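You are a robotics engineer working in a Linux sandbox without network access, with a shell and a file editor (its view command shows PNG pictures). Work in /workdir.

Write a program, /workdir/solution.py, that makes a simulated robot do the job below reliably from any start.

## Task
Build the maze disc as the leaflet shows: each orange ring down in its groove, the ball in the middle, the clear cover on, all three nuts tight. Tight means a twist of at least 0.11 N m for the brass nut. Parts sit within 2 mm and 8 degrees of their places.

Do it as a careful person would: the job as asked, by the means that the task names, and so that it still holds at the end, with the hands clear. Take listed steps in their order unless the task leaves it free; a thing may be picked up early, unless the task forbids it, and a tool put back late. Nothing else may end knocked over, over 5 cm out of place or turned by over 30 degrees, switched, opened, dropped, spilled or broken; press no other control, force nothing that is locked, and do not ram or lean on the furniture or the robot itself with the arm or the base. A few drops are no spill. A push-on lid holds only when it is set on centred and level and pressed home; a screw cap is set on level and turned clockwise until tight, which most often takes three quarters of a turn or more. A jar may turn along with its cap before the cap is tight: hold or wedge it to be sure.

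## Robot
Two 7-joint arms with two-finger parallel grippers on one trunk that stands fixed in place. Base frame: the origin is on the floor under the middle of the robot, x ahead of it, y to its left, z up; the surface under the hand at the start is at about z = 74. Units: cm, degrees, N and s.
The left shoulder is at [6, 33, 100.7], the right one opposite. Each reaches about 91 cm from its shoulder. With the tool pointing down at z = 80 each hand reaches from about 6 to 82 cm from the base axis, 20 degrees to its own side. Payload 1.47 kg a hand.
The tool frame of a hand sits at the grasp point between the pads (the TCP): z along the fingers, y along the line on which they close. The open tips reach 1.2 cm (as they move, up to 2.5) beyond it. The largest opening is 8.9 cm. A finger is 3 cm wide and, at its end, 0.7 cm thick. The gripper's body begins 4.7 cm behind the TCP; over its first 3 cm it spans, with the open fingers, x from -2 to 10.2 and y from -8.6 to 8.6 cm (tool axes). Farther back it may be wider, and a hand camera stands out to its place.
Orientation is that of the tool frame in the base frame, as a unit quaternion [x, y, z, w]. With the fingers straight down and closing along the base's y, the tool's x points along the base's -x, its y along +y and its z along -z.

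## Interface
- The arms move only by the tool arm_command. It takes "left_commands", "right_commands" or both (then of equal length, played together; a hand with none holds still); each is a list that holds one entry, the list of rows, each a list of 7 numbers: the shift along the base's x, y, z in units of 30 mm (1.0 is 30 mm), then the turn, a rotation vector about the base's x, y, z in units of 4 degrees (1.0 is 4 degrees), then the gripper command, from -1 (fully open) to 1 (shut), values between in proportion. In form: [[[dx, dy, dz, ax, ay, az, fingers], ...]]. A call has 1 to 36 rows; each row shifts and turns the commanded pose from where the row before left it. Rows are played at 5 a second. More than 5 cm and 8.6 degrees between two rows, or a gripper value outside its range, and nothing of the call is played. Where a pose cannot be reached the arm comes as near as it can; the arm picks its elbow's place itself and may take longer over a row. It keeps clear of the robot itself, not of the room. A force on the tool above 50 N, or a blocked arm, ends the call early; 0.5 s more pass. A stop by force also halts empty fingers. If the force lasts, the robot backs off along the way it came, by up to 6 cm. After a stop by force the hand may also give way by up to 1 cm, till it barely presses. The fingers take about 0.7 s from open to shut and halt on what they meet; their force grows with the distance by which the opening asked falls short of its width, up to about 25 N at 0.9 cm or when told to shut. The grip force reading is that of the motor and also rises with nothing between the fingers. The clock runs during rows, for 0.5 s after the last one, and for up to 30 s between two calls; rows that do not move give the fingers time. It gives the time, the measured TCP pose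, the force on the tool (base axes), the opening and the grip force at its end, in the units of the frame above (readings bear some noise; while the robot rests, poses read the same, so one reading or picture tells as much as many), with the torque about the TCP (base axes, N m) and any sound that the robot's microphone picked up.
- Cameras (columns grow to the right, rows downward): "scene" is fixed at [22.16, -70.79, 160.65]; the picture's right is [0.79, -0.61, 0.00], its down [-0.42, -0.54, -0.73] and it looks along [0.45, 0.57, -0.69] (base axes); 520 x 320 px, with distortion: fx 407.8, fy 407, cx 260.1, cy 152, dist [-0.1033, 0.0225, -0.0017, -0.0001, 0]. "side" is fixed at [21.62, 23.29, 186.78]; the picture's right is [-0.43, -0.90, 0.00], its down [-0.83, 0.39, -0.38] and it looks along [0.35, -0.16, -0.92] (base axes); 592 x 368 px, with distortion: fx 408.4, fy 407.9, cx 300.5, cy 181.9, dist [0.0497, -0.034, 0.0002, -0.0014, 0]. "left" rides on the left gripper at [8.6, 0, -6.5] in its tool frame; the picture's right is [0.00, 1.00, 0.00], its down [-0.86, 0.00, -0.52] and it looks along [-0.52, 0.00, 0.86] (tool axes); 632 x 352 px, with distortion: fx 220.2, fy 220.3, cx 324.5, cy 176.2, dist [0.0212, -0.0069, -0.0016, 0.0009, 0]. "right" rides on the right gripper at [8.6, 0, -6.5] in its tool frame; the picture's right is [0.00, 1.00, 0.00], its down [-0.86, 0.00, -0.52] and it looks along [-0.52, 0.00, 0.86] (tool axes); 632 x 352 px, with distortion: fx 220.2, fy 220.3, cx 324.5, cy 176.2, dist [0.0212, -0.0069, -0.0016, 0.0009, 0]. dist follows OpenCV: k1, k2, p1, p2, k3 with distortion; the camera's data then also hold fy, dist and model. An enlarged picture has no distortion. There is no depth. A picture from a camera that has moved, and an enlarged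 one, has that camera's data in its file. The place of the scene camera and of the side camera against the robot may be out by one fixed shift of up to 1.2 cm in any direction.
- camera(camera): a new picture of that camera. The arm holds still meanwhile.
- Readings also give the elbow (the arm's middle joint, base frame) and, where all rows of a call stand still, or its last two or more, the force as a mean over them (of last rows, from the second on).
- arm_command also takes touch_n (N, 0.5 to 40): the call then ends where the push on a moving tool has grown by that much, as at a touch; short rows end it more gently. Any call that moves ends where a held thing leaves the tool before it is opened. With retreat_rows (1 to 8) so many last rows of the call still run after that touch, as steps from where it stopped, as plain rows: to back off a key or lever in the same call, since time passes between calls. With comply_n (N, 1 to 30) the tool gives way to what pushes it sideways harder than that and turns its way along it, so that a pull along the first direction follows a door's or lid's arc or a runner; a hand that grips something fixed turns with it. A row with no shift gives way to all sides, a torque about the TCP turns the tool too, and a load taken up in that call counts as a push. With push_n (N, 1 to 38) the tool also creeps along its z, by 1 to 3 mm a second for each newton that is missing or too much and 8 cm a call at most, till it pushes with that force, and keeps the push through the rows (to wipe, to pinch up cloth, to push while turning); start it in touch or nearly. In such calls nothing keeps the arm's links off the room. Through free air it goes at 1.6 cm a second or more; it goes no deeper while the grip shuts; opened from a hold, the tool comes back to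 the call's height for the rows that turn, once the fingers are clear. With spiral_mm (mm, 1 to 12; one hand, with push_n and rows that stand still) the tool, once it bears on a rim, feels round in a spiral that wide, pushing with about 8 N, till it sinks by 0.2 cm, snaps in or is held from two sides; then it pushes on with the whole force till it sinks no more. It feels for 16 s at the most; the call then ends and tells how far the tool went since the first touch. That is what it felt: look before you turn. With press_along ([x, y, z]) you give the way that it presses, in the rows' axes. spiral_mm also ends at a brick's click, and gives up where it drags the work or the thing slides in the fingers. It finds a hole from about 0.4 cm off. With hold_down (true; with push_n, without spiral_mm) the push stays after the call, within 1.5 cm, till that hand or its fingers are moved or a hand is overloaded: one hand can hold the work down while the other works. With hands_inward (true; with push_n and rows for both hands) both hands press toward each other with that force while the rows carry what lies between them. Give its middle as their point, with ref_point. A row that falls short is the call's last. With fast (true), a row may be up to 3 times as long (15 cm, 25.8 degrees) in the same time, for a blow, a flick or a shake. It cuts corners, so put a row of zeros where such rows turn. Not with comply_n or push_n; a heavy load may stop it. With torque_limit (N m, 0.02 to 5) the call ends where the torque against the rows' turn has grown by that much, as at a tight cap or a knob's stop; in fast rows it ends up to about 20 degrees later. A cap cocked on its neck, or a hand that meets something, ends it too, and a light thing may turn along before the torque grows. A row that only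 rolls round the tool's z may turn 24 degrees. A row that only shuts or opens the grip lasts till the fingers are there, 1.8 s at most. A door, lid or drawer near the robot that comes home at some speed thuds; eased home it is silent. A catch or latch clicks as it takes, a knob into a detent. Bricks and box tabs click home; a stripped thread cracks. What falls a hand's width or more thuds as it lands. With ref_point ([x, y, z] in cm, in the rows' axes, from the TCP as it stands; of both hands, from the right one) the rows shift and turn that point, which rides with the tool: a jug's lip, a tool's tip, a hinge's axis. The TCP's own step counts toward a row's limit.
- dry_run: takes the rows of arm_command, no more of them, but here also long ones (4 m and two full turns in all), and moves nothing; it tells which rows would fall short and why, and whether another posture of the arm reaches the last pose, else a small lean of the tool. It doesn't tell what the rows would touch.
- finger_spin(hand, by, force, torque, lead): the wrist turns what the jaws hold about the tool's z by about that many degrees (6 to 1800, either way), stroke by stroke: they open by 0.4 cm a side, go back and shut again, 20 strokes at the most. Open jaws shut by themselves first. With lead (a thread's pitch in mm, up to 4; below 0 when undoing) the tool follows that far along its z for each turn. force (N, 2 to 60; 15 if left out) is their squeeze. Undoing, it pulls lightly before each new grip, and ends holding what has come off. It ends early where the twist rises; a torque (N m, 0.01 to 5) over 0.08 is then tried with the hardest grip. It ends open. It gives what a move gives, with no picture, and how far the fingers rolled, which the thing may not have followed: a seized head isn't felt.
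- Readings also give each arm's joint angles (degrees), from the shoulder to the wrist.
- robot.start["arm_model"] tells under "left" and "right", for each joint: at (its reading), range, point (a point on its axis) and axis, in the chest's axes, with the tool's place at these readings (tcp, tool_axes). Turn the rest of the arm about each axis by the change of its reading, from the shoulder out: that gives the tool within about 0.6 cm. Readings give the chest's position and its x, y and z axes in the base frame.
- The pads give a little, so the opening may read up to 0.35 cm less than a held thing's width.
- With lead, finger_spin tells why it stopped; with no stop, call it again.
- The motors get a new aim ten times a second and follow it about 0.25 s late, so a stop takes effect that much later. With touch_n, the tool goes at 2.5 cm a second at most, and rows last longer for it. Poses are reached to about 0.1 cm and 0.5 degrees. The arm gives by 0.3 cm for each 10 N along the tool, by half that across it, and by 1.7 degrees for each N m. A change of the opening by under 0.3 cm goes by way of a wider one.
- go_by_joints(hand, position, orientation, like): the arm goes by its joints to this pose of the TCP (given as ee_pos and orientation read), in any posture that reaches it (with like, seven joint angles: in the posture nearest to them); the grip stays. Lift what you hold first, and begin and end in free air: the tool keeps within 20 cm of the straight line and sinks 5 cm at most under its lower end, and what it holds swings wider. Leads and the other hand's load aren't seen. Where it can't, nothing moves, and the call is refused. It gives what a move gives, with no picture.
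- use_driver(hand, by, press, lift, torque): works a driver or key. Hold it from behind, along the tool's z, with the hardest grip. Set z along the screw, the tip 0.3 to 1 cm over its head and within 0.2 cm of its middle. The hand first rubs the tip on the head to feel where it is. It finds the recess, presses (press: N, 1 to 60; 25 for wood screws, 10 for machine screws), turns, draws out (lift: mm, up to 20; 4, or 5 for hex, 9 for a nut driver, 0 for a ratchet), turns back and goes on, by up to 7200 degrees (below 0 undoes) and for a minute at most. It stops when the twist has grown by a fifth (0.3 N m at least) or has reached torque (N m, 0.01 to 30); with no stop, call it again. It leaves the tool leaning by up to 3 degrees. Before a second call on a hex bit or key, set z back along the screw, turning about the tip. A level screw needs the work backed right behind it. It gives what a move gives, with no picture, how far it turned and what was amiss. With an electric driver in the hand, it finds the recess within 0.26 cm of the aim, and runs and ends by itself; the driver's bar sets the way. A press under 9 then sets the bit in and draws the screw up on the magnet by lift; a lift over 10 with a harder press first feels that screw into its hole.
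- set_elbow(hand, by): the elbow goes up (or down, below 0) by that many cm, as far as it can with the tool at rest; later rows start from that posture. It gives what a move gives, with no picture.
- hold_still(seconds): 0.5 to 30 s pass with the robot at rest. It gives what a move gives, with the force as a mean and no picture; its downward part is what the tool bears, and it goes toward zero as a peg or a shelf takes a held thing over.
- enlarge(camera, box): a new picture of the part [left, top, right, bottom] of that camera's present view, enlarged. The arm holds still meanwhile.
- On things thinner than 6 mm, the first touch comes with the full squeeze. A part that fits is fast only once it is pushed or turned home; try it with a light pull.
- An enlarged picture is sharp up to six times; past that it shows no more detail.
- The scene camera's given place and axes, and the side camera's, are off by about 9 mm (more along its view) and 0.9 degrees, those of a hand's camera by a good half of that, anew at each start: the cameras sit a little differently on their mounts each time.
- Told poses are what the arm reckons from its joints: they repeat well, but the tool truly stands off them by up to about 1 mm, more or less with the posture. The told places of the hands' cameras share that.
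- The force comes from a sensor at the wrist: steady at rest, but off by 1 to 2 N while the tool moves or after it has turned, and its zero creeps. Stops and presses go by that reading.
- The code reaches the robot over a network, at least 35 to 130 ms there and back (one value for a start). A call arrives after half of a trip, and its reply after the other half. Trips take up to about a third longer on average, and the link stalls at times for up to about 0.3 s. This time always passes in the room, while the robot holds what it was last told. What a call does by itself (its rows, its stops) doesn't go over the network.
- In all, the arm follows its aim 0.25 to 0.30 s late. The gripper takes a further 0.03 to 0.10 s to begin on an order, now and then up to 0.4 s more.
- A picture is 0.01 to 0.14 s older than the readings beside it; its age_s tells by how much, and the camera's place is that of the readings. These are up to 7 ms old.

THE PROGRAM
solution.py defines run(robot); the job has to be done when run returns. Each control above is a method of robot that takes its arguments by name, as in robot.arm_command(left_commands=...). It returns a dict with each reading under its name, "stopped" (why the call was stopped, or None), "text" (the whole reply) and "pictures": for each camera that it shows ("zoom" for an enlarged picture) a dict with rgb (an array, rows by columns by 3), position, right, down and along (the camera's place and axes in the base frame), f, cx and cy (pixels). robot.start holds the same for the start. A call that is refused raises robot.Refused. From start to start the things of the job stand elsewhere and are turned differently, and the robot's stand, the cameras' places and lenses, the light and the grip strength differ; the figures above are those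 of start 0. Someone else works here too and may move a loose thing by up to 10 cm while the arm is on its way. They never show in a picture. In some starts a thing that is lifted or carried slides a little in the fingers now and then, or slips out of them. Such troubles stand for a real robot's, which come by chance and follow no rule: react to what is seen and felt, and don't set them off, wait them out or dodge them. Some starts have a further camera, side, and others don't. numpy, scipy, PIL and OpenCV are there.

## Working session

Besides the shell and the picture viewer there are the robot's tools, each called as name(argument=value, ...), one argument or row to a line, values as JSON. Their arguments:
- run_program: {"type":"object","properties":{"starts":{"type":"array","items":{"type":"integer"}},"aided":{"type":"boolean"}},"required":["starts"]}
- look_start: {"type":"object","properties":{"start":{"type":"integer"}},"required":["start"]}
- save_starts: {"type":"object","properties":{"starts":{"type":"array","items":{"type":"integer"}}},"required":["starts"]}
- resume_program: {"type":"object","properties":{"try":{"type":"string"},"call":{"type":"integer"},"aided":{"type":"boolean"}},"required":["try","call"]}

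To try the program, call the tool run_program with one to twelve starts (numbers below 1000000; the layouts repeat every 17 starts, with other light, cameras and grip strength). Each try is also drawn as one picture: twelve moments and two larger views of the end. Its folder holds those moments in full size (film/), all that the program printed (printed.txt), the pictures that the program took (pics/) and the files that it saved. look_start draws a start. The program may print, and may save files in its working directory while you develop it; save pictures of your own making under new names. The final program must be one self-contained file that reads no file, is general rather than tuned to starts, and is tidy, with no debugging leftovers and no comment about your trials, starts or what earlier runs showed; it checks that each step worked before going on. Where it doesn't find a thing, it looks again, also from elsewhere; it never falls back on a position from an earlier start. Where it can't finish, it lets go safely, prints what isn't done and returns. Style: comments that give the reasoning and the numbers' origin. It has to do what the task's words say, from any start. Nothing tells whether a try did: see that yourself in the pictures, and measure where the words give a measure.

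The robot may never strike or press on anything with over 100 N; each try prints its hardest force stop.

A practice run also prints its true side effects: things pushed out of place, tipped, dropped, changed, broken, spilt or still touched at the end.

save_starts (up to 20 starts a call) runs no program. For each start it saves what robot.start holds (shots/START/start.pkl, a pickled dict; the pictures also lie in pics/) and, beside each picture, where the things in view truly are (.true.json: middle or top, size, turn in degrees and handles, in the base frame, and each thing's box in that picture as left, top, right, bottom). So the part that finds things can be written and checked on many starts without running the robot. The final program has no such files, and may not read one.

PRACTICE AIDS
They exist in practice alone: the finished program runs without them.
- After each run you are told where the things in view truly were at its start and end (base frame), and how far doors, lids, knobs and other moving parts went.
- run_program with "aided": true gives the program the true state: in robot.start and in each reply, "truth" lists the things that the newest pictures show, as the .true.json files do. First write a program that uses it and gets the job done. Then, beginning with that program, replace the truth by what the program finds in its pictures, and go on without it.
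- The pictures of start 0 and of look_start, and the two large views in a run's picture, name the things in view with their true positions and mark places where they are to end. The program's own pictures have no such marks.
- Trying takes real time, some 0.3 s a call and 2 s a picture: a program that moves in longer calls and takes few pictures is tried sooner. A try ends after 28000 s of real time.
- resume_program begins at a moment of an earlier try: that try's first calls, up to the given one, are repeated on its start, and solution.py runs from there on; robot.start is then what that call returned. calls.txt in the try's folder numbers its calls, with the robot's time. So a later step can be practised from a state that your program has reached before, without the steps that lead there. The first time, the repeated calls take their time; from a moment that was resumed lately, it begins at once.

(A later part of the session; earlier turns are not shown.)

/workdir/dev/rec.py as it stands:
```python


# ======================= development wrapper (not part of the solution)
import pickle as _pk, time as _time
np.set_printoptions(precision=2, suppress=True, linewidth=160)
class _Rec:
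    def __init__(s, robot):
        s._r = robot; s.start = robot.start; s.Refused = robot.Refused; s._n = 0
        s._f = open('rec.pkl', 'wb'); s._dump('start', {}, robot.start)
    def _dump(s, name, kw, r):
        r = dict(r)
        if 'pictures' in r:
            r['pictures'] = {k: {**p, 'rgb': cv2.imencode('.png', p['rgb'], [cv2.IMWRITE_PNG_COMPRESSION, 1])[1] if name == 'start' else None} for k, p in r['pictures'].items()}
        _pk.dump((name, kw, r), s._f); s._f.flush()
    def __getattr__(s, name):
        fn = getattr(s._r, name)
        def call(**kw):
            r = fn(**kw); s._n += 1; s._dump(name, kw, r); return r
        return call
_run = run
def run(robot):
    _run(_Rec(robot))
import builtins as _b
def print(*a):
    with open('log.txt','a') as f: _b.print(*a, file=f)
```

```bash
cd /workdir && ls && ls src dev runs && cat mk.sh && cat src/10_head.py src/20_view.py
```

```text
dev
mk.sh
mont.py
pics
runs
shots
solution.py
src
start0
tr.py
dev:
base.py
core.py
e1.py
e2.py
e3.py
e4.py
e5.py
e6.py
m1.py
m2.py
m3.py
m4.py
rec.py
rp.py
t1.py
t2.py
t3.py
vis.py
x003.npy

runs:
002_start0
003_start0
004_start0
005_start0
005_start2
006_start1
006_start11
006_start13
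006_start14
006_start15
006_start16
006_start3
006_start4
006_start5
006_start6
006_start7
006_start9
007_start0
008_start0
009_start0

src:
10_head.py
20_view.py
30_shapes.py
35_parts.py
40_arm.py
50_dish.py
#!/bin/bash
# usage: mk.sh main.py  -> solution.py with recorder
cat src/[1-8]*.py $1 dev/rec.py > solution.py
cat src/[1-8]*.py > dev/core.py
python3 -m pyflakes solution.py 2>/dev/null
"""Build the green maze disc: four rings, the ball, the cover and three nuts.

Units are cm, degrees and N, in the robot's base frame unless a name says otherwise.

The arm whose shoulder is nearer the dish builds. Either arm first moves a part that the
builder cannot take from straight above to a free place where it can. The rings have only
0.3 mm of play, so the hand cameras are calibrated on the dish, and each part is measured
in the fingers, in one picture with the dish, just before it goes in.
"""
import copy
from dataclasses import dataclass

import cv2
import numpy as np
from scipy import ndimage
from scipy.optimize import least_squares
from scipy.spatial.transform import Rotation

# ---------------------------------------------------------------------------- the kit
# Sizes were measured in enlarged pictures of the parts. The dish's frame has its origin in
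# the middle of its floor and its x toward the stud that the innermost bridge faces.
FLOOR_HEIGHT = 1.5        # of the dish's floor over the table
RIM_HEIGHT = 1.5          # of the rim over that floor
RIM_RADII = (9.0, 10.0)
FIXTURE_RADIUS = 11.4     # the grey plate that the dish is clamped to
GROOVE_DEPTH = 0.3
GROOVE_WIDTH = 0.465
STUD_RADIUS = 9.5         # of the circle that the three studs stand on
STUD_ANGLES = (0.0, 120.0, 240.0)
STUD_TOP = 2.8            # over the floor
STUD_TIP = 0.15           # the radius of its flat end, inside the chamfer
STUD_PITCH_MM = 0.8       # the studs are 5 mm thick: M5
RING_HEIGHT = 1.8
RING_WALL = 0.4
FIN_LENGTH, FIN_WIDTH = 1.3, 0.3
BALL_RADIUS = 0.6
POCKET_DEPTH = 0.2        # of the flat place for the ball, under the floor
COVER_RADII, COVER_THICKNESS = (9.85, 10.14), 0.4       # the radii of its opaque edge
HOLE_RADIUS = 0.325
KNOB_RADIUS, KNOB_TOP = 1.1, 1.9
NUT_RADIUS, NUT_HEIGHT = 1.0, 1.5
NUT_FACE, NUT_BORE = 0.92, 0.29                         # radii on its flat top

# The leaflet's stand leans back behind the dish: its foot, half its width, its run per
# unit of height and its height.
LEAFLET_FOOT, LEAFLET_HALF_WIDTH, LEAFLET_RUN, LEAFLET_HEIGHT = 19.5, 21.5, 0.66, 27.0

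# -------------------------------------------------------------------------- the robot
TABLE_GUESS = 74.0        # from the robot's description; felt before it is relied on
DOWN = np.diag([-1.0, 1.0, -1.0])              # the tool pointing down at yaw 0
CAMERA_AT = np.array([8.6, 0.0, -6.5])         # the hand camera, in the tool frame
CAMERA_AXES = np.array([[0.0, -0.8562, -0.5166], [1.0, 0.0, 0.0], [0.0, -0.5166, 0.8562]])
ARM_STRETCH = 64.9        # shoulder to wrist with a straight elbow, from arm_model
WRIST_BACK, WRIST_ASIDE = 24.7, 7.6            # the wrist's middle from the TCP, likewise
FULL_OPENING = 8.9
UP = np.array([0.0, 0.0, 1.0])


class Trouble(Exception):
    """A step could not be finished."""


# ----------------------------------------------------------------------------- geometry
def turn(vector):
    """The rotation matrix of a rotation vector in degrees."""
    return Rotation.from_rotvec(vector, degrees=True).as_matrix()


def turn_vector(matrix):
    return Rotation.from_matrix(matrix).as_rotvec(degrees=True)


def wrap(angle, period=360.0):
    return (angle + period / 2) % period - period / 2


def radial(angle):
    """Level unit vectors at these bearings."""
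    a = np.radians(angle)
    return np.stack([np.cos(a), np.sin(a), np.zeros_like(a)], axis=-1)


def bearing(vector):
    return np.degrees(np.arctan2(vector[..., 1], vector[..., 0]))


def apart(a, b):
    """The level distance between points."""
    return np.linalg.norm(np.asarray(a)[..., :2] - np.asarray(b)[..., :2], axis=-1)


def swing(a, b):
    """The rotation vector of the shortest turn from direction a to direction b."""
    axis = np.cross(a, b)
    sine = np.linalg.norm(axis)
    return axis / max(sine, 1e-9) * np.degrees(np.arctan2(sine, np.dot(a, b)))


@dataclass
class Pose:
    p: np.ndarray
    R: np.ndarray

    @staticmethod
    def level(p, yaw=0.0):
        return Pose(np.array(p, float), turn(yaw * UP))

    @staticmethod
    def tool(p, yaw, lean=0.0):
        """A tool that points down, then leans about its closing line (away from its camera)."""
        return Pose(np.array(p, float), turn(yaw * UP) @ turn([0.0, -lean, 0.0]) @ DOWN)

    def __matmul__(self, other):
        return Pose(self.p + self.R @ other.p, self.R @ other.R)

    def __call__(self, points):
        return np.asarray(points, float) @ self.R.T + self.p

    def inverse(self):
        return Pose(-self.R.T @ self.p, self.R.T)

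    def shifted(self, by):
        return Pose(self.p + by, self.R)

    def nudged(self, six):
        """Shifted by six[:3] and turned about its own origin by six[3:], in base axes."""
        return Pose(self.p + six[:3], turn(six[3:]) @ self.R)

    @property
    def yaw(self):
        return bearing(turn(swing(self.R[:, 2], UP)) @ self.R[:, 0])

    @property
    def tilt(self):
        return np.linalg.norm(swing(self.R[:, 2], UP))


def fingertip(opening):
    """How far the tips reach beyond the TCP: they swing on 5.5 cm links, 1.24 when fully open."""
    return np.sqrt(5.5 ** 2 - (opening / 2 - 0.9) ** 2) - 2.96


def finger_blocks(opening):
    """The fingers as boxes in the tool frame: thin ends, thicker backs, and their links."""
    tip, blocks = fingertip(opening), []
    for half_width, thickness, front, back in ((1.6, 0.75, 0.0, 1.6), (1.6, 1.3, 1.3, 6.0),
                                               (1.8, 3.6, 3.8, 8.0)):
        for side in (-1, 1):
            blocks.append([[x, side * (opening / 2 + y), tip - z] for x in (-half_width, half_width)
                           for y in (-0.05, thickness) for z in (front, back)])
    return np.array(blocks)


# ----------------------------------------------------------------------------- pictures
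def remembered(method):
    """Keep what a method of a view computes from its pixels."""
    def wrapper(view, *arguments):
        key = (method.__name__, *arguments)
        if key not in view.derived:
            view.derived[key] = method(view, *arguments)
        return view.derived[key]
    return wrapper


WOOD = np.array([185.0, 165.0, 132.0])      # red, green and blue of the table, cast aside


class View:
    """A picture with its camera's geometry.

    mount is how the camera truly sits against its told place: a shift and a rotation
    vector in its own axes. opening is that of the fingers in front of a hand camera.
    """

    def __init__(self, picture, mount=np.zeros(6), opening=None):
        self.rgb = picture["rgb"].astype(np.float32)
        self.height, self.width = self.rgb.shape[:2]
        u, _, vt = np.linalg.svd(np.array([picture[k] for k in ("right", "down", "along")]).T)
        self.told = Pose(np.array(picture["position"], float), u @ vt)
        self.focal = np.array([picture["f"], picture.get("fy", picture["f"])])
        # The given centre counts from the picture's corner, array indices from a pixel's middle.
        self.centre = np.array([picture["cx"], picture["cy"]]) - 0.5
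        self.dist = np.array(picture.get("dist", np.zeros(5)), float)
        self.opening, self.derived = opening, {}
        self.set_mount(mount)

    def set_mount(self, mount):
        self.pose = self.told @ Pose(mount[:3], turn(mount[3:]))
        self.hidden = None

    @property
    def tool(self):
        """The hand's pose, which the camera's data give more finely than the readings do."""
        return self.told @ Pose(CAMERA_AT, CAMERA_AXES).inverse()

    def hidden_mask(self):
        if self.hidden is None:
            self.hidden = np.zeros((self.height, self.width), np.uint8)
            for block in finger_blocks(self.opening) if self.opening is not None else ():
                corners = np.round(self.project(self.tool(block))).astype(np.int32)
                cv2.fillConvexPoly(self.hidden, cv2.convexHull(corners), 1)
            self.hidden = cv2.dilate(self.hidden, np.ones((7, 7)))
        return self.hidden

    def hides(self, points):
        return self.sample(self.hidden_mask(), points, 0.0) > 0

    def without(self, rings):
        """This view, with these (ring, pose) pairs and 1.5 mm around them hidden like the fingers."""
        view = copy.copy(self)
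        view.hidden = self.hidden_mask()
        for ring, pose in rings:
            width = int(0.3 * self.scale(pose.p) + 3) | 1
            view.hidden = view.hidden | cv2.dilate(ring.silhouette(self, pose), np.ones((width, width)))
        return view

    def project(self, points):
        """The pixels of points; those behind or far beside the lens land outside the picture."""
        q = (np.asarray(points, float) - self.pose.p) @ self.pose.R
        depth = np.maximum(q[..., 2], 1e-3)
        x, y = np.clip(q[..., 0] / depth, -2, 2), np.clip(q[..., 1] / depth, -2, 2)
        k1, k2, p1, p2, k3 = self.dist
        r = x * x + y * y
        gain = 1 + r * (k1 + r * (k2 + r * k3))
        bent = np.stack([x * gain + 2 * p1 * x * y + p2 * (r + 2 * x * x),
                         y * gain + p1 * (r + 2 * y * y) + 2 * p2 * x * y], axis=-1)
        return bent * self.focal + self.centre

    def rays(self, pixels):
        """Unit directions through these pixels."""
        lens = np.array([[self.focal[0], 0, self.centre[0]], [0, self.focal[1], self.centre[1]],
                         [0, 0, 1]])
        flat = cv2.undistortPoints(np.array(pixels, float).reshape(-1, 1, 2), lens, self.dist)
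        rays = np.c_[flat.reshape(-1, 2), np.ones(len(flat))] @ self.pose.R.T
        return rays / np.linalg.norm(rays, axis=1, keepdims=True)

    def on_plane(self, pixels, z):
        rays = self.rays(pixels)
        return self.pose.p + rays * ((z - self.pose.p[2]) / rays[:, 2:])

    def scale(self, point):
        """Pixels per cm at that point."""
        return self.focal[0] / max((point - self.pose.p) @ self.pose.R[:, 2], 1.0)

    def shows(self, points, border=0):
        uv = self.project(points)
        return ((uv >= border) & (uv <= [self.width - 1 - border, self.height - 1 - border])).all(-1)

    def sample(self, image, points, outside=np.nan):
        """What image (of this view's size) holds where these points appear."""
        return pick(image, self.project(points), outside)

    @remembered
    def redness(self):
        """High on the orange rings; about a quarter of that on the table, below 0 on the dish."""
        return self.rgb[..., 0] - self.rgb[..., 1]

    @remembered
    def tint(self, first, second):
        """How much one colour channel outweighs another, against the same on the table.

        Ratios are alike in light and shade, and the table takes out the camera's colour cast.
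        Where a picture has too little of it, wood's usual colour stands in.
        """
        def ratio(colours):
            a, b = colours[..., first], colours[..., second]
            return (a - b) / (a + b + 20)

        red, green, blue = np.moveaxis(cv2.blur(self.rgb, (3, 3)), -1, 0)
        wood = (green > 70) & (green < 1.08 * red) & (green > 0.7 * red) & (blue > 0.42 * red) & (blue < 0.95 * green)
        return ratio(self.rgb) - np.median(ratio(self.rgb[wood] if wood.mean() > 0.15 else WOOD))

    @remembered
    def orange(self):
        """0 to 1. An overexposed top face is tinted only 0.08 more than the table, a side 0.3."""
        return np.clip((self.tint(0, 1) - 0.03) / 0.07, 0, 1)

    @remembered
    def greenness(self):
        return self.rgb[..., 1] - (self.rgb[..., 0] + self.rgb[..., 2]) / 2

    @remembered
    def dish_light(self):
        """High on the dish's lit faces, also where they glare; low in the grooves and beside it."""
        return self.rgb[..., 1] - 0.3 * (self.rgb[..., 0] + self.rgb[..., 2])

    @remembered
    def brightness(self):
        return self.rgb.mean(axis=2)

    @remembered
    def roughness(self):
        """The relative change of colour from pixel to pixel, less that of the grain."""
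        slope = np.sqrt(sum((ndimage.gaussian_filter(np.log(self.rgb + 20), (0.8, 0.8, 0), order=order) ** 2).sum(axis=2)
                            for order in ((1, 0, 0), (0, 1, 0))))
        return np.maximum(slope - 3 * np.percentile(slope, 25), 0)

    @remembered
    def bare(self):
        """1 where the table shows, lit or shaded: wood's own tints stay within 0.04."""
        like_wood = (abs(cv2.blur(self.tint(0, 1), (3, 3))) < 0.04) & (abs(cv2.blur(self.tint(1, 2), (3, 3))) < 0.06)
        return (like_wood & (self.roughness() < 0.03)).astype(np.float32)


def pick(image, pixels, outside=np.nan):
    """Interpolated values of an image at pixels (an array with at least two leading axes, or one)."""
    grid = np.asarray(pixels, np.float32)
    flat = grid.reshape(-1, grid.shape[-2], 2)
    values = cv2.remap(np.asarray(image, np.float32), flat, None, cv2.INTER_LINEAR,
                       borderMode=cv2.BORDER_CONSTANT, borderValue=(outside,) * 4)
    return values.reshape(grid.shape[:-1] + image.shape[2:])


def level_grid(centre, half, step, z):
    """Points of a level grid around centre; the array's axes run along x and y."""
    half_x, half_y = np.broadcast_to(half, 2)
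    xs = centre[0] + step * np.arange(-round(half_x / step), round(half_x / step) + 1)
    ys = centre[1] + step * np.arange(-round(half_y / step), round(half_y / step) + 1)
    return np.stack(np.broadcast_arrays(xs[:, None], ys[None, :], z), axis=-1)


def band(inner, outer, step, half=None):
    """A square kernel that averages over an annulus (a disc, with inner = 0)."""
    grid = level_grid((0, 0), half or outer + step, step, 0.0)
    radius = np.linalg.norm(grid, axis=-1)
    kernel = np.clip((outer - radius) / step + 0.5, 0, 1)
    if inner > 0:
        kernel *= np.clip((radius - inner) / step + 0.5, 0, 1)
    return kernel / kernel.sum()


def blur(image, kernel):
    return cv2.filter2D(np.asarray(image, np.float32), -1, kernel.astype(np.float32), borderType=cv2.BORDER_REPLICATE)


def peaks(score, least, spacing, most=6):
    """Indices of the highest local maxima, the best first."""
    top = (score >= least) & (score == ndimage.maximum_filter(score, int(spacing) | 1))
    found = []
    for index in sorted(map(tuple, np.argwhere(top)), key=lambda i: -score[i]):
        if all(np.hypot(index[0] - i, index[1] - j) > spacing / 2 for i, j in found):
            found.append(index)
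            if len(found) == most:
                break
    return found


@dataclass
class Edges:
    """Model points, each paired with the line in a picture on which its edge was found."""
    view: View
    points: np.ndarray
    pixels: np.ndarray
    normals: np.ndarray
    scale: float
    sought: int

    def misfit(self, pose):
        """How far each point lies from its edge, in cm at the part."""
        off = self.view.project(pose(self.points)) - self.pixels
        return (off * self.normals).sum(axis=1) / self.scale


def across(view, pose, points, tangents):
    """The pixels of model points, and unit normals of their edges in the picture."""
    uv = view.project(pose(points))
    along = view.project(pose(points + 0.01 * tangents)) - uv
    along /= np.maximum(np.linalg.norm(along, axis=1, keepdims=True), 1e-9)
    return uv, along[:, ::-1] * [1, -1]


def find_edges(view, image, pose, points, uv, normals, reach, least):
    """Look up to reach cm along each normal for the steepest rise of image, of least per pixel.

    In a colour image any change counts as a rise.
    """
    scale = view.scale(pose.p)
    inside = view.shows(pose(points), border=3) & ~view.hides(pose(points))
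    points, uv, normals = points[inside], uv[inside], normals[inside]
    if not len(points):
        return Edges(view, points, uv, normals, scale, 0)
    span = np.ceil(max(reach * scale, 1.5)) + 2
    steps = np.arange(-span, span + 0.1, 0.5)
    profile = pick(image, uv[:, None] + normals[:, None] * steps[:, None])
    slope = np.nan_to_num(2 * ndimage.gaussian_filter1d(profile, 1.6, axis=1, order=1, mode="nearest"))
    if slope.ndim == 3:
        slope = np.linalg.norm(slope, axis=2)
    best = slope[:, 3:-3].argmax(axis=1) + 3
    before, at, after = (slope[np.arange(len(best)), best + k] for k in (-1, 0, 1))
    good = (at > least) & (at >= before) & (at >= after)
    offset = steps[best] + 0.25 * (before - after) / np.minimum(before - 2 * at + after, -1e-6)
    found = uv + normals * offset[:, None]
    return Edges(view, points[good], found[good], normals[good], scale, len(points))


def circle_score(view, grid, step, radius):
    """For each point of a flat grid, the share of a circle around it that lies on an edge.

    Only an edge's direction counts, and hardly its contrast, so that the faint outline of a
    mirroring ball weighs as much as the bright spots on it. Grain and clutter cancel out.
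    """
    middle = grid[len(grid) // 2, grid.shape[1] // 2]
    pixels_a_step = step * view.scale(middle)
    patch = view.sample(cv2.GaussianBlur(view.rgb, (0, 0), max(pixels_a_step / 2, 0.3)), grid)
    width = max(0.8 / pixels_a_step, 0.8)
    dx, dy = (np.nan_to_num(ndimage.gaussian_filter(patch, (width, width, 0), order=order))
              for order in ((1, 0, 0), (0, 1, 0)))
    power = (dx ** 2 + dy ** 2).sum(axis=2)
    weight = ~view.hides(grid) / (power + 4 * np.percentile(power, 30) + 0.3)
    circle = band(radius - step, radius + step, step)
    twice = 2 * np.radians(bearing(level_grid((0, 0), len(circle) // 2, 1, 0.0)))
    return (blur(weight * (dx ** 2 - dy ** 2).sum(axis=2), circle * np.cos(twice))
            + blur(weight * (2 * dx * dy).sum(axis=2), circle * np.sin(twice)))


def best_of(score, grid, allowed=True):
    """The grid's point with the highest score, and that score."""
    index = np.unravel_index(np.where(allowed, score, -np.inf).argmax(), score.shape)
    return grid[index], score[index]


def fit_pose(edges_of, views, start, sigma, reaches):
    """Fit a shape's edges in these views, searching less far each round.

    sigma says how far the pose may stray from start: shifts along and turns about x, y, z.
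    Returns the pose and the share of the edge points that lie on an edge in the pictures.
    """
    six, share = np.zeros(6), 0.0
    for reach in reaches:
        sets = [edges_of(view, start.nudged(six), reach) for view in views]
        if sum(len(edges.points) for edges in sets) < 8:
            return start, 0.0
        noise = max(reach / 6, 0.015)

        def residuals(x):
            pose = start.nudged(x)
            misfit = np.concatenate([edges.misfit(pose) for edges in sets]) / noise
            # Cauchy's loss on the edges alone, so that wrong matches cannot pull.
            return np.r_[np.sign(misfit) * np.sqrt(np.log1p(misfit ** 2)), x / sigma]

        six = least_squares(residuals, six, x_scale=np.minimum(sigma, 1.0), max_nfev=12).x
        pose = start.nudged(six)
        hits = sum((abs(e.misfit(pose)) < max(0.05, 0.8 / e.scale)).sum() for e in sets)
        share = hits / sum(edges.sought for edges in sets)
    return start.nudged(six), share


ON_TABLE = np.array([3.0, 3.0, 0.01, 0.02, 0.02, 30.0])     # sigma of a part that lies flat
FREE = np.array([1.0, 1.0, 0.5, 4.0, 4.0, 15.0])            # sigma of a part in any attitude
```

```bash
cd /workdir && cat src/30_shapes.py src/35_parts.py
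```

```text
# ------------------------------------------------------------------------------- shapes
def segment(a, b, count):
    """Points along a straight edge, clear of its ends, with their tangents."""
    a, b = np.array(a, float), np.array(b, float)
    points = a + np.linspace(0.2, 0.8, count)[:, None] * (b - a)
    return points, np.tile((b - a) / np.linalg.norm(b - a), (count, 1))


def around(centre, radius, height=0.0):
    """Points that enclose an upright cylinder standing on centre."""
    circle = centre + radius * radial(np.arange(0.0, 360.0, 20.0))
    return np.vstack([circle, circle + height * UP])


def arc(radius, z, first=0.0, last=360.0, spacing=0.25):
    """Points along a level arc, with their outward directions."""
    count = max(int(np.radians(last - first) * radius / spacing), 24)
    out = radial(first + (np.arange(count) + 0.5) * (last - first) / count)
    return radius * out + z * UP, out


@dataclass
class Grip:
    """A way to hold a part."""
    hand: Pose            # the tool in the part's frame
    lean: float
    opening: float        # of the fingers on the way down
    width: float          # of what they close on
    cost: float = 0.0


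def grip_at(point, depth, yaw, lean, opening, width, cost=0.0, ground=0.0):
    """A grip whose pads hold point (in the part's frame) depth cm behind their tips.

    A leaning finger's lower corner leads by up to 1.5 cm, half its width, times the lean's
    sine; the point is then taken nearer to that corner, which stays 0.15 cm over ground.
    """
    sine, cosine = abs(np.sin(np.radians(lean))), np.cos(np.radians(lean))
    aside = min(0.8, 3 * sine)
    depth = min(depth, (point[2] - ground - 0.15 - (1.5 - aside) * sine) / cosine)
    hand = Pose.tool(point, yaw, lean)
    held = np.array([np.sign(lean) * aside, 0.0, fingertip(width) - depth])
    return Grip(hand.shifted(-hand.R @ held), lean, opening, width, cost + abs(lean) / 10)


class Part:
    """A loose part. Its frame has the origin in the middle of its foot.

    Each kind tells its name, its extent (a radius), its height, its seats in the dish's frame,
    its solids (upright tubes: x, y, inner and outer radius, top) and its grips.
    """
    pose = None           # where it was last seen
    missing = True        # nobody has seen it there since it was found gone
    fitted = False
    hover = 5.0           # how far over its grip the hand takes its last look

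    def outline(self, pose, margin):
        return around(pose.p, self.extent + margin, self.height)


class Ring(Part):
    """One maze ring; its x runs through its gap."""

    def __init__(self, name, radius, gap, fin, bridge, bridge_width):
        self.name, self.radius, self.gap, self.fin = name, radius, gap, fin
        self.bridge, self.bridge_width = bridge, bridge_width
        self.inner, self.outer = radius - RING_WALL / 2, radius + RING_WALL / 2
        self.extent, self.height = self.outer + FIN_LENGTH, RING_HEIGHT
        self.seats = [Pose.level(-GROOVE_DEPTH * UP, bridge)]
        self.solids = [(0, 0, self.inner, self.outer, RING_HEIGHT)] + [
            (*r * radial(fin)[:2], 0, 0.2, RING_HEIGHT) for r in self.outer + np.array([0.3, 0.7, 1.1])]

        lines = []
        for r in (self.inner, self.outer):
            for z in (0.0, RING_HEIGHT):
                points, out = arc(r, z, gap / 2 + 1, 359 - gap / 2)
                lines.append((points, np.cross(UP, out)))
        for end in radial(np.array([gap / 2, -gap / 2])):
            for r in (self.inner, self.outer):
                lines.append(segment(r * end, r * end + RING_HEIGHT * UP, 8))
            for z in (0.0, RING_HEIGHT):
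                lines.append(segment(self.inner * end + z * UP, self.outer * end + z * UP, 4))
        # The fin stands on the dish's floor, so it ends a groove's depth above the ring's foot.
        out, side = radial(fin), radial(fin + 90) * FIN_WIDTH / 2
        outline = np.array([self.radius * out + side, self.extent * out + side,
                            self.extent * out - side, self.radius * out - side])
        low, high = outline + GROOVE_DEPTH * UP, outline + RING_HEIGHT * UP
        for a, b in ((low[0], low[1]), (low[3], low[2]), (high[0], high[1]), (high[3], high[2]),
                     (low[1], high[1]), (low[2], high[2])):
            lines.append(segment(a, b, 6))
        self.points, self.tangents = (np.vstack(part) for part in zip(*lines))

        ribs = radial(np.linspace(gap / 2, 360 - gap / 2, 49))
        ribs = np.stack([r * ribs + z * UP for r in (self.inner, self.outer)
                         for z in (0.0, RING_HEIGHT)], axis=1)
        self.blocks = np.vstack([np.hstack([ribs[:-1], ribs[1:]]), [np.vstack([low, high])]])

    def silhouette(self, view, pose):
        mask = np.zeros((view.height, view.width), np.uint8)
        for corners in np.round(view.project(pose(self.blocks)) * 8).astype(np.int32):
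            cv2.fillConvexPoly(mask, cv2.convexHull(corners), 1, shift=3)
        return mask

    def edges(self, view, pose, reach, lowest=-1.0):
        """Only the outline counts: creases between faces show or not as the light falls."""
        uv, normals = across(view, pose, self.points, self.tangents)
        mask = self.silhouette(view, pose)
        inward = pick(mask, uv + 2 * normals, 0.0) - pick(mask, uv - 2 * normals, 0.0)
        normals = normals * np.sign(inward)[:, None]
        keep = (abs(inward) > 0.6) & (self.points[:, 2] > lowest)
        # A wide search must not stop at a crease; a narrow one wants the unclipped, unbiased edge.
        image = 60 * cv2.blur(view.orange(), (3, 3)) if reach > 0.16 else view.redness()
        return find_edges(view, image, pose, self.points[keep], uv[keep], normals[keep], reach, least=4.0)

    def upper_edges(self, view, pose, reach):
        """For a ring that may stand in its groove, which hides its foot."""
        return self.edges(view, pose, reach, lowest=2 * GROOVE_DEPTH)

    def grips(self, lean):
        """By the wall, one finger inside, or across the ring if that fits between the fingers."""
        grips = []
        for angle in np.arange(0.0, 360.0, 10.0):
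            if self.outer < FULL_OPENING / 2 - 0.5:
                # Both pads need wall under them, and neither may sweep the fin.
                off_gap = abs(wrap(angle, 180)) - self.gap / 2
                off_fin = abs(wrap(angle - self.fin, 180)) - np.degrees(np.arctan2(1.7, self.outer))
                # The fingers thicken behind their tips: 0.8 cm deep they just fit inside the next ring.
                if min(off_gap, off_fin) > 14:
                    grips.append(grip_at(1.4 * UP, 0.4, angle + 90, lean, min(2 * self.outer + 1.2, FULL_OPENING),
                                         2 * self.outer, 10 / min(off_gap, off_fin)))
            if self.inner > 5:
                spare = min(abs(wrap(angle)) - self.gap / 2, abs(wrap(angle - self.fin))) - np.degrees(2.2 / self.radius)
                # The flat inner pad bridges the curve: its corners, 1.5 cm out, touch first.
                width = self.outer - np.sqrt(self.inner ** 2 - 1.4 ** 2)
                if spare > 0:
                    grips += [grip_at((self.outer - width / 2) * radial(angle) + 1.3 * UP, 0.55, angle + side,
                                      lean, 1.7, width, 3 / (spare + 3)) for side in (90, -90)]
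        return grips

    def wall_seen(self, view, points):
        """0 to 1 where a wall could stand on these foot points: its foot and its top are orange."""
        orange = view.orange()
        return np.minimum(view.sample(orange, points, 0.0), view.sample(orange, points + RING_HEIGHT * UP, 0.0))

    def spot(self, view, grid, step):
        """Rough poses of this ring standing on the grid's plane."""
        wall = self.wall_seen(view, grid)
        score = (blur(wall, band(self.inner + 0.05, self.outer - 0.05, step))
                 - blur(wall, band(self.outer + 0.4, self.outer + 0.9, step))
                 - blur(wall, band(max(self.inner - 0.9, 0), self.inner - 0.4, step)))
        return [self.turned(view, Pose.level(grid[index])) for index in peaks(score, 0.35, 3 / step, 2)]

    def measure(self, view, near):
        """Its pose within about 2 cm of near, flat or else tilted, or None."""
        starts = self.spot(view, level_grid(near.p, self.outer + 3, 0.1, near.p[2]), 0.1)[:1]
        for start, sigma in [(start, ON_TABLE) for start in starts] + [(start, FREE) for start in starts + [near]]:
            pose, share = fit_pose(self.edges, [view], start, sigma, (0.5, 0.25, 0.12, 0.08))
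            if share > 0.7:
                return pose
        return None

    def turned(self, view, pose):
        """pose, turned about its axis so that gap and fin lie where the picture has them."""
        orange, yaws = view.orange(), np.arange(0.0, 360.0, 1.0)[:, None]

        def seen(radius, angles):
            feet = radius * radial(yaws + angles)
            both = [view.sample(orange, pose(feet + z * UP), 0.5) for z in (GROOVE_DEPTH + 0.1, RING_HEIGHT - 0.1)]
            hidden = view.hides(pose(feet + RING_HEIGHT / 2 * UP))
            return np.where(hidden, 0.5, np.minimum(*both)).mean(axis=1)

        beside = np.degrees(np.array([0.3, 0.6, 0.9]) / self.radius) + self.gap / 2
        fin_at = self.outer + FIN_LENGTH * np.array([0.4, 0.6, 0.8])
        score = (seen(self.radius, np.r_[beside, -beside]) - seen(self.radius, self.gap * np.linspace(-0.4, 0.4, 7))
                 + 0.7 * np.mean([seen(r, np.array([self.fin])) for r in fin_at], axis=0))
        return pose @ Pose.level((0, 0, 0), yaws[ndimage.gaussian_filter1d(score, 1, mode="wrap").argmax(), 0])


# In the leaflet's order. The angles: the gap's width, the fin's place from the gap, and the
# place and width of the bridge in the ring's groove.
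RINGS = (Ring("largest ring", 7.3, 12.3, -100.0, 70.0, 11.6),
         Ring("large ring", 5.4, 17.0, -175.0, -70.0, 15.8),
         Ring("small ring", 3.5, 27.0, 70.0, 160.0, 25.0),
         Ring("smallest ring", 1.6, 67.3, -140.0, 0.0, 62.0))


class Dish:
    """The dish's edges, each with the direction in which the green lies beside it."""

    def __init__(self):
        lines = []
        for ring in RINGS:
            half = ring.bridge_width / 2
            for sign in (-1, 1):
                # Inside the smallest ring the floor is sunk for the ball.
                if sign > 0 or ring is not RINGS[-1]:
                    points, out = arc(ring.radius + sign * GROOVE_WIDTH / 2, 0.0,
                                      ring.bridge + half + 3, ring.bridge - half + 357)
                    lines.append((points, sign * out))
                end = ring.bridge + sign * half
                points, _ = segment(ring.inner * radial(end), ring.outer * radial(end), 8)
                lines.append((points, np.tile(radial(end - sign * 90), (8, 1))))
        for radius, sign in zip(RIM_RADII, (1, -1)):
            points, out = arc(radius, RIM_HEIGHT, spacing=0.35)
            lines.append((points, sign * out))
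        self.points, self.greenward = (np.vstack(part) for part in zip(*lines))

    def edges(self, view, pose, reach):
        uv, normals = across(view, pose, self.points, np.cross(UP, self.greenward))
        green = view.project(pose(self.points + 0.01 * self.greenward)) - uv
        normals = normals * np.sign((green * normals).sum(axis=1))[:, None]
        # The rim's edges are sharp only on the side away from the camera.
        eye = pose.inverse()(view.pose.p)
        far = ((eye - self.points) * self.points)[:, :2].sum(axis=1) < 0
        keep = (self.points[:, 2] == 0) | far
        return find_edges(view, view.dish_light(), pose, self.points[keep], uv[keep], normals[keep],
                          reach, least=4.0)


DISH = Dish()


def specks(view, grid, step):
    """Places where something small lies on the bare table: a nut, the ball or neither."""
    rough = view.sample(view.roughness(), grid + BALL_RADIUS * UP, 0.0)
    bare = view.sample(view.bare(), grid, 0.0)
    score = blur(rough, band(0, 0.9, step)) - 2 * blur(np.minimum(rough, 0.03), band(1.9, 2.6, step))
    score[(blur(bare, band(1.9, 2.6, step)) < 0.45) | view.hides(grid)] = 0
    return [Pose.level(grid[index]) for index in peaks(score, 0.006, 4 / step, 12)]


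class Ball(Part):
    name, extent, height = "ball", BALL_RADIUS, 2 * BALL_RADIUS
    seats = [Pose.level(-POCKET_DEPTH * UP, yaw) for yaw in range(0, 360, 30)]
    solids = [(0, 0, 0, BALL_RADIUS, height)]

    def grips(self, lean):
        return [grip_at(BALL_RADIUS * UP, 0.35, yaw, lean, 2.6, 2 * BALL_RADIUS) for yaw in range(0, 360, 15)]

    def sight(self, view, near, within):
        """The direction from the lens to the ball, if its outline is within that many cm of near."""
        middle, step = near.p + BALL_RADIUS * UP, 0.03
        facing = Pose(middle, turn(swing(UP, (view.pose.p - middle) / np.linalg.norm(view.pose.p - middle))))
        flat = level_grid((0, 0), within + 1, step, 0.0)
        point, share = best_of(circle_score(view, facing(flat), step, BALL_RADIUS), facing(flat),
                               apart(flat, (0, 0)) < within)
        return point - view.pose.p, share

    def measure(self, view, near):
        ray, share = self.sight(view, near, 1.5)
        middle = view.pose.p + ray * (near.p[2] + BALL_RADIUS - view.pose.p[2]) / ray[2]
        return Pose.level(middle - BALL_RADIUS * UP) if share > 0.5 else None


class Nut(Part):
    name, extent, height = "nut", NUT_RADIUS, NUT_HEIGHT
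    seats = []            # those of the stud that it is meant for
    solids = [(0, 0, 0, NUT_RADIUS, NUT_HEIGHT)]

    def grips(self, lean):
        return [grip_at(1.0 * UP, 0.5, yaw, lean, 3.2, 2 * NUT_RADIUS) for yaw in range(0, 360, 15)]

    def edges(self, view, pose, reach):
        """The bore and the rim of the flat top, which may be lighter or darker than what is behind."""
        points, out = (np.vstack(part) for part in zip(arc(NUT_BORE, NUT_HEIGHT), arc(NUT_FACE, NUT_HEIGHT, spacing=0.1)))
        uv, normals = across(view, pose, points, np.cross(UP, out))
        return find_edges(view, view.rgb, pose, points, uv, normals, reach, least=4.0)

    def sight(self, view, near, within):
        """near, shifted in the plane of its top to where face and bore match best, and how well."""
        step = 0.025
        flat = level_grid((0, 0), within + 1.2, step, 0.0)
        grid = near(flat + NUT_HEIGHT * UP)
        score = np.minimum(circle_score(view, grid, step, NUT_BORE), circle_score(view, grid, step, NUT_FACE) + 0.2)
        shift, share = best_of(score, flat, apart(flat, (0, 0)) < within)
        return near.shifted(near.R @ shift), share

    def measure(self, view, near):
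        pose, share = self.sight(view, Pose.level(near.p), 1.5)
        return fit_pose(self.edges, [view], pose, ON_TABLE * [1, 1, 1, 1, 1, 0.001], (0.06,))[0] if share > 0.55 else None


class Cover(Part):
    """The clear cover; its x runs through one of its holes."""
    name, extent, height, hover = "cover", COVER_RADII[1], KNOB_TOP, 8.0
    seats = [Pose.level(RIM_HEIGHT * UP, angle) for angle in STUD_ANGLES]
    solids = [(0, 0, 0, extent, COVER_THICKNESS), (0, 0, 0, KNOB_RADIUS, KNOB_TOP)]

    def grips(self, lean):
        """By the knob, with the camera midway between two holes: it then sees all three."""
        return [grip_at(1.2 * UP, 0.55, yaw, lean, 4.2, 2 * KNOB_RADIUS, ground=COVER_THICKNESS) for yaw in STUD_ANGLES]

    def edges(self, view, pose, reach):
        """Both sides of the opaque edge, which is bluer than the table and than the clear middle."""
        eye = pose.inverse()(view.pose.p)
        inner, outer = (arc(radius, COVER_THICKNESS, spacing=0.4) for radius in COVER_RADII)
        # Where the camera is beyond the edge, its outline is the lower corner.
        outer[0][outer[1] @ eye > COVER_RADII[1], 2] = 0.0
        points, bluer = np.vstack([inner[0], outer[0]]), np.vstack([inner[1], -outer[1]])
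        uv, normals = across(view, pose, points, np.cross(UP, bluer))
        normals *= np.sign(((view.project(pose(points + 0.01 * bluer)) - uv) * normals).sum(axis=1))[:, None]
        return find_edges(view, 300 * view.tint(2, 0), pose, points, uv, normals, reach, least=2.0)

    def knob_score(self, view, grid, step):
        """How much darker than its surroundings a disc of the knob's size is, 0 to 1."""
        light = view.sample(view.brightness(), grid, 255.0)
        return 1 - blur(light, band(0, 0.9, step)) / (blur(light, band(2.2, 3.0, step)) + 1)

    def spot(self, view, grid, step):
        """A disc that hazes the table blue, around a dark knob. It lies about 1 cm up, on its rest."""
        haze = np.clip(view.sample(view.tint(2, 0), grid + UP, 0.0), 0, 0.05) * ~view.hides(grid + UP) / 0.05
        disc = blur(haze, band(2.5, 9.5, step)) - blur(haze, band(11, 13, step))
        knob = self.knob_score(view, grid + 2 * UP, step) * (disc > 0.3) * ~view.hides(grid + 2 * UP)
        return [Pose.level(grid[index] + UP) for index in peaks(knob * disc, 0.1, 8 / step, 2)]

    def measure(self, view, near):
        """Its pose but for the turn, which the faint holes alone give."""
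        grid = level_grid(near.p, 5.5, 0.1, near.p[2] + 1.1)
        knob, darkness = best_of(self.knob_score(view, grid, 0.1), grid, (apart(grid, near.p) < 2.5) & ~view.hides(grid))
        start = Pose(knob - 1.1 * UP, near.R)
        pose, share = fit_pose(self.edges, [view], start, np.array([1, 1, 1, 6, 6, 0.01]), (1.2, 0.8, 0.4, 0.2, 0.1))
        return pose if darkness > 0.2 and share > 0.5 else None

    def hole_scores(self, view, pose, angles):
        """How well a hole's upper and lower edge match at each of these angles, 0 to 1."""
        step, middle = 0.03, (angles[0] + angles[-1]) / 2
        stretch = pose @ Pose.level(STUD_RADIUS * radial(middle), middle)
        places = stretch.inverse()(pose(STUD_RADIUS * radial(angles)))[:, :2]
        half = np.round((abs(places).max(axis=0) + 0.7) / step)
        score = sum(circle_score(view, stretch(level_grid((0, 0), half * step, step, z)), step, HOLE_RADIUS)
                    for z in (0.0, COVER_THICKNESS)) / 2
        # The pose may be off by a millimetre toward the middle or away from it.
        score = ndimage.maximum_filter1d(score, 9, axis=0)
        return pick(score, (places / step + half)[:, ::-1])

    def turned(self, arm, pose, stretches):
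        """pose, turned to where the holes are, or None. Each stretch of angles gets a picture."""
        turns = np.arange(-60.0, 60.0, 0.1)
        total = np.zeros(len(turns))
        for first, last in stretches:
            angles = np.arange(first, last, 0.1)
            places = pose(STUD_RADIUS * radial(angles))
            view = arm.look_at(np.vstack([around(place, 0.9) for place in places[::20]]))
            total[np.round((angles + 60) * 10).astype(int) % len(turns)] += np.maximum(self.hole_scores(view, pose, angles) - 0.15, 0)
        self.debug = np.sort(total)[-1], total[abs(wrap(turns - turns[total.argmax()], 120)) > 3].max()
        return pose @ Pose.level((0, 0, 0), turns[total.argmax()]) if total.max() > 0.4 else None


def stud_score(view, place):
    """Where a stud's flat end shows within 3 mm of place, and how well."""
    grid = level_grid(place, 0.6, 0.015, place[2])
    return best_of(circle_score(view, grid, 0.015, STUD_TIP), grid, apart(grid, place) < 0.3)
```

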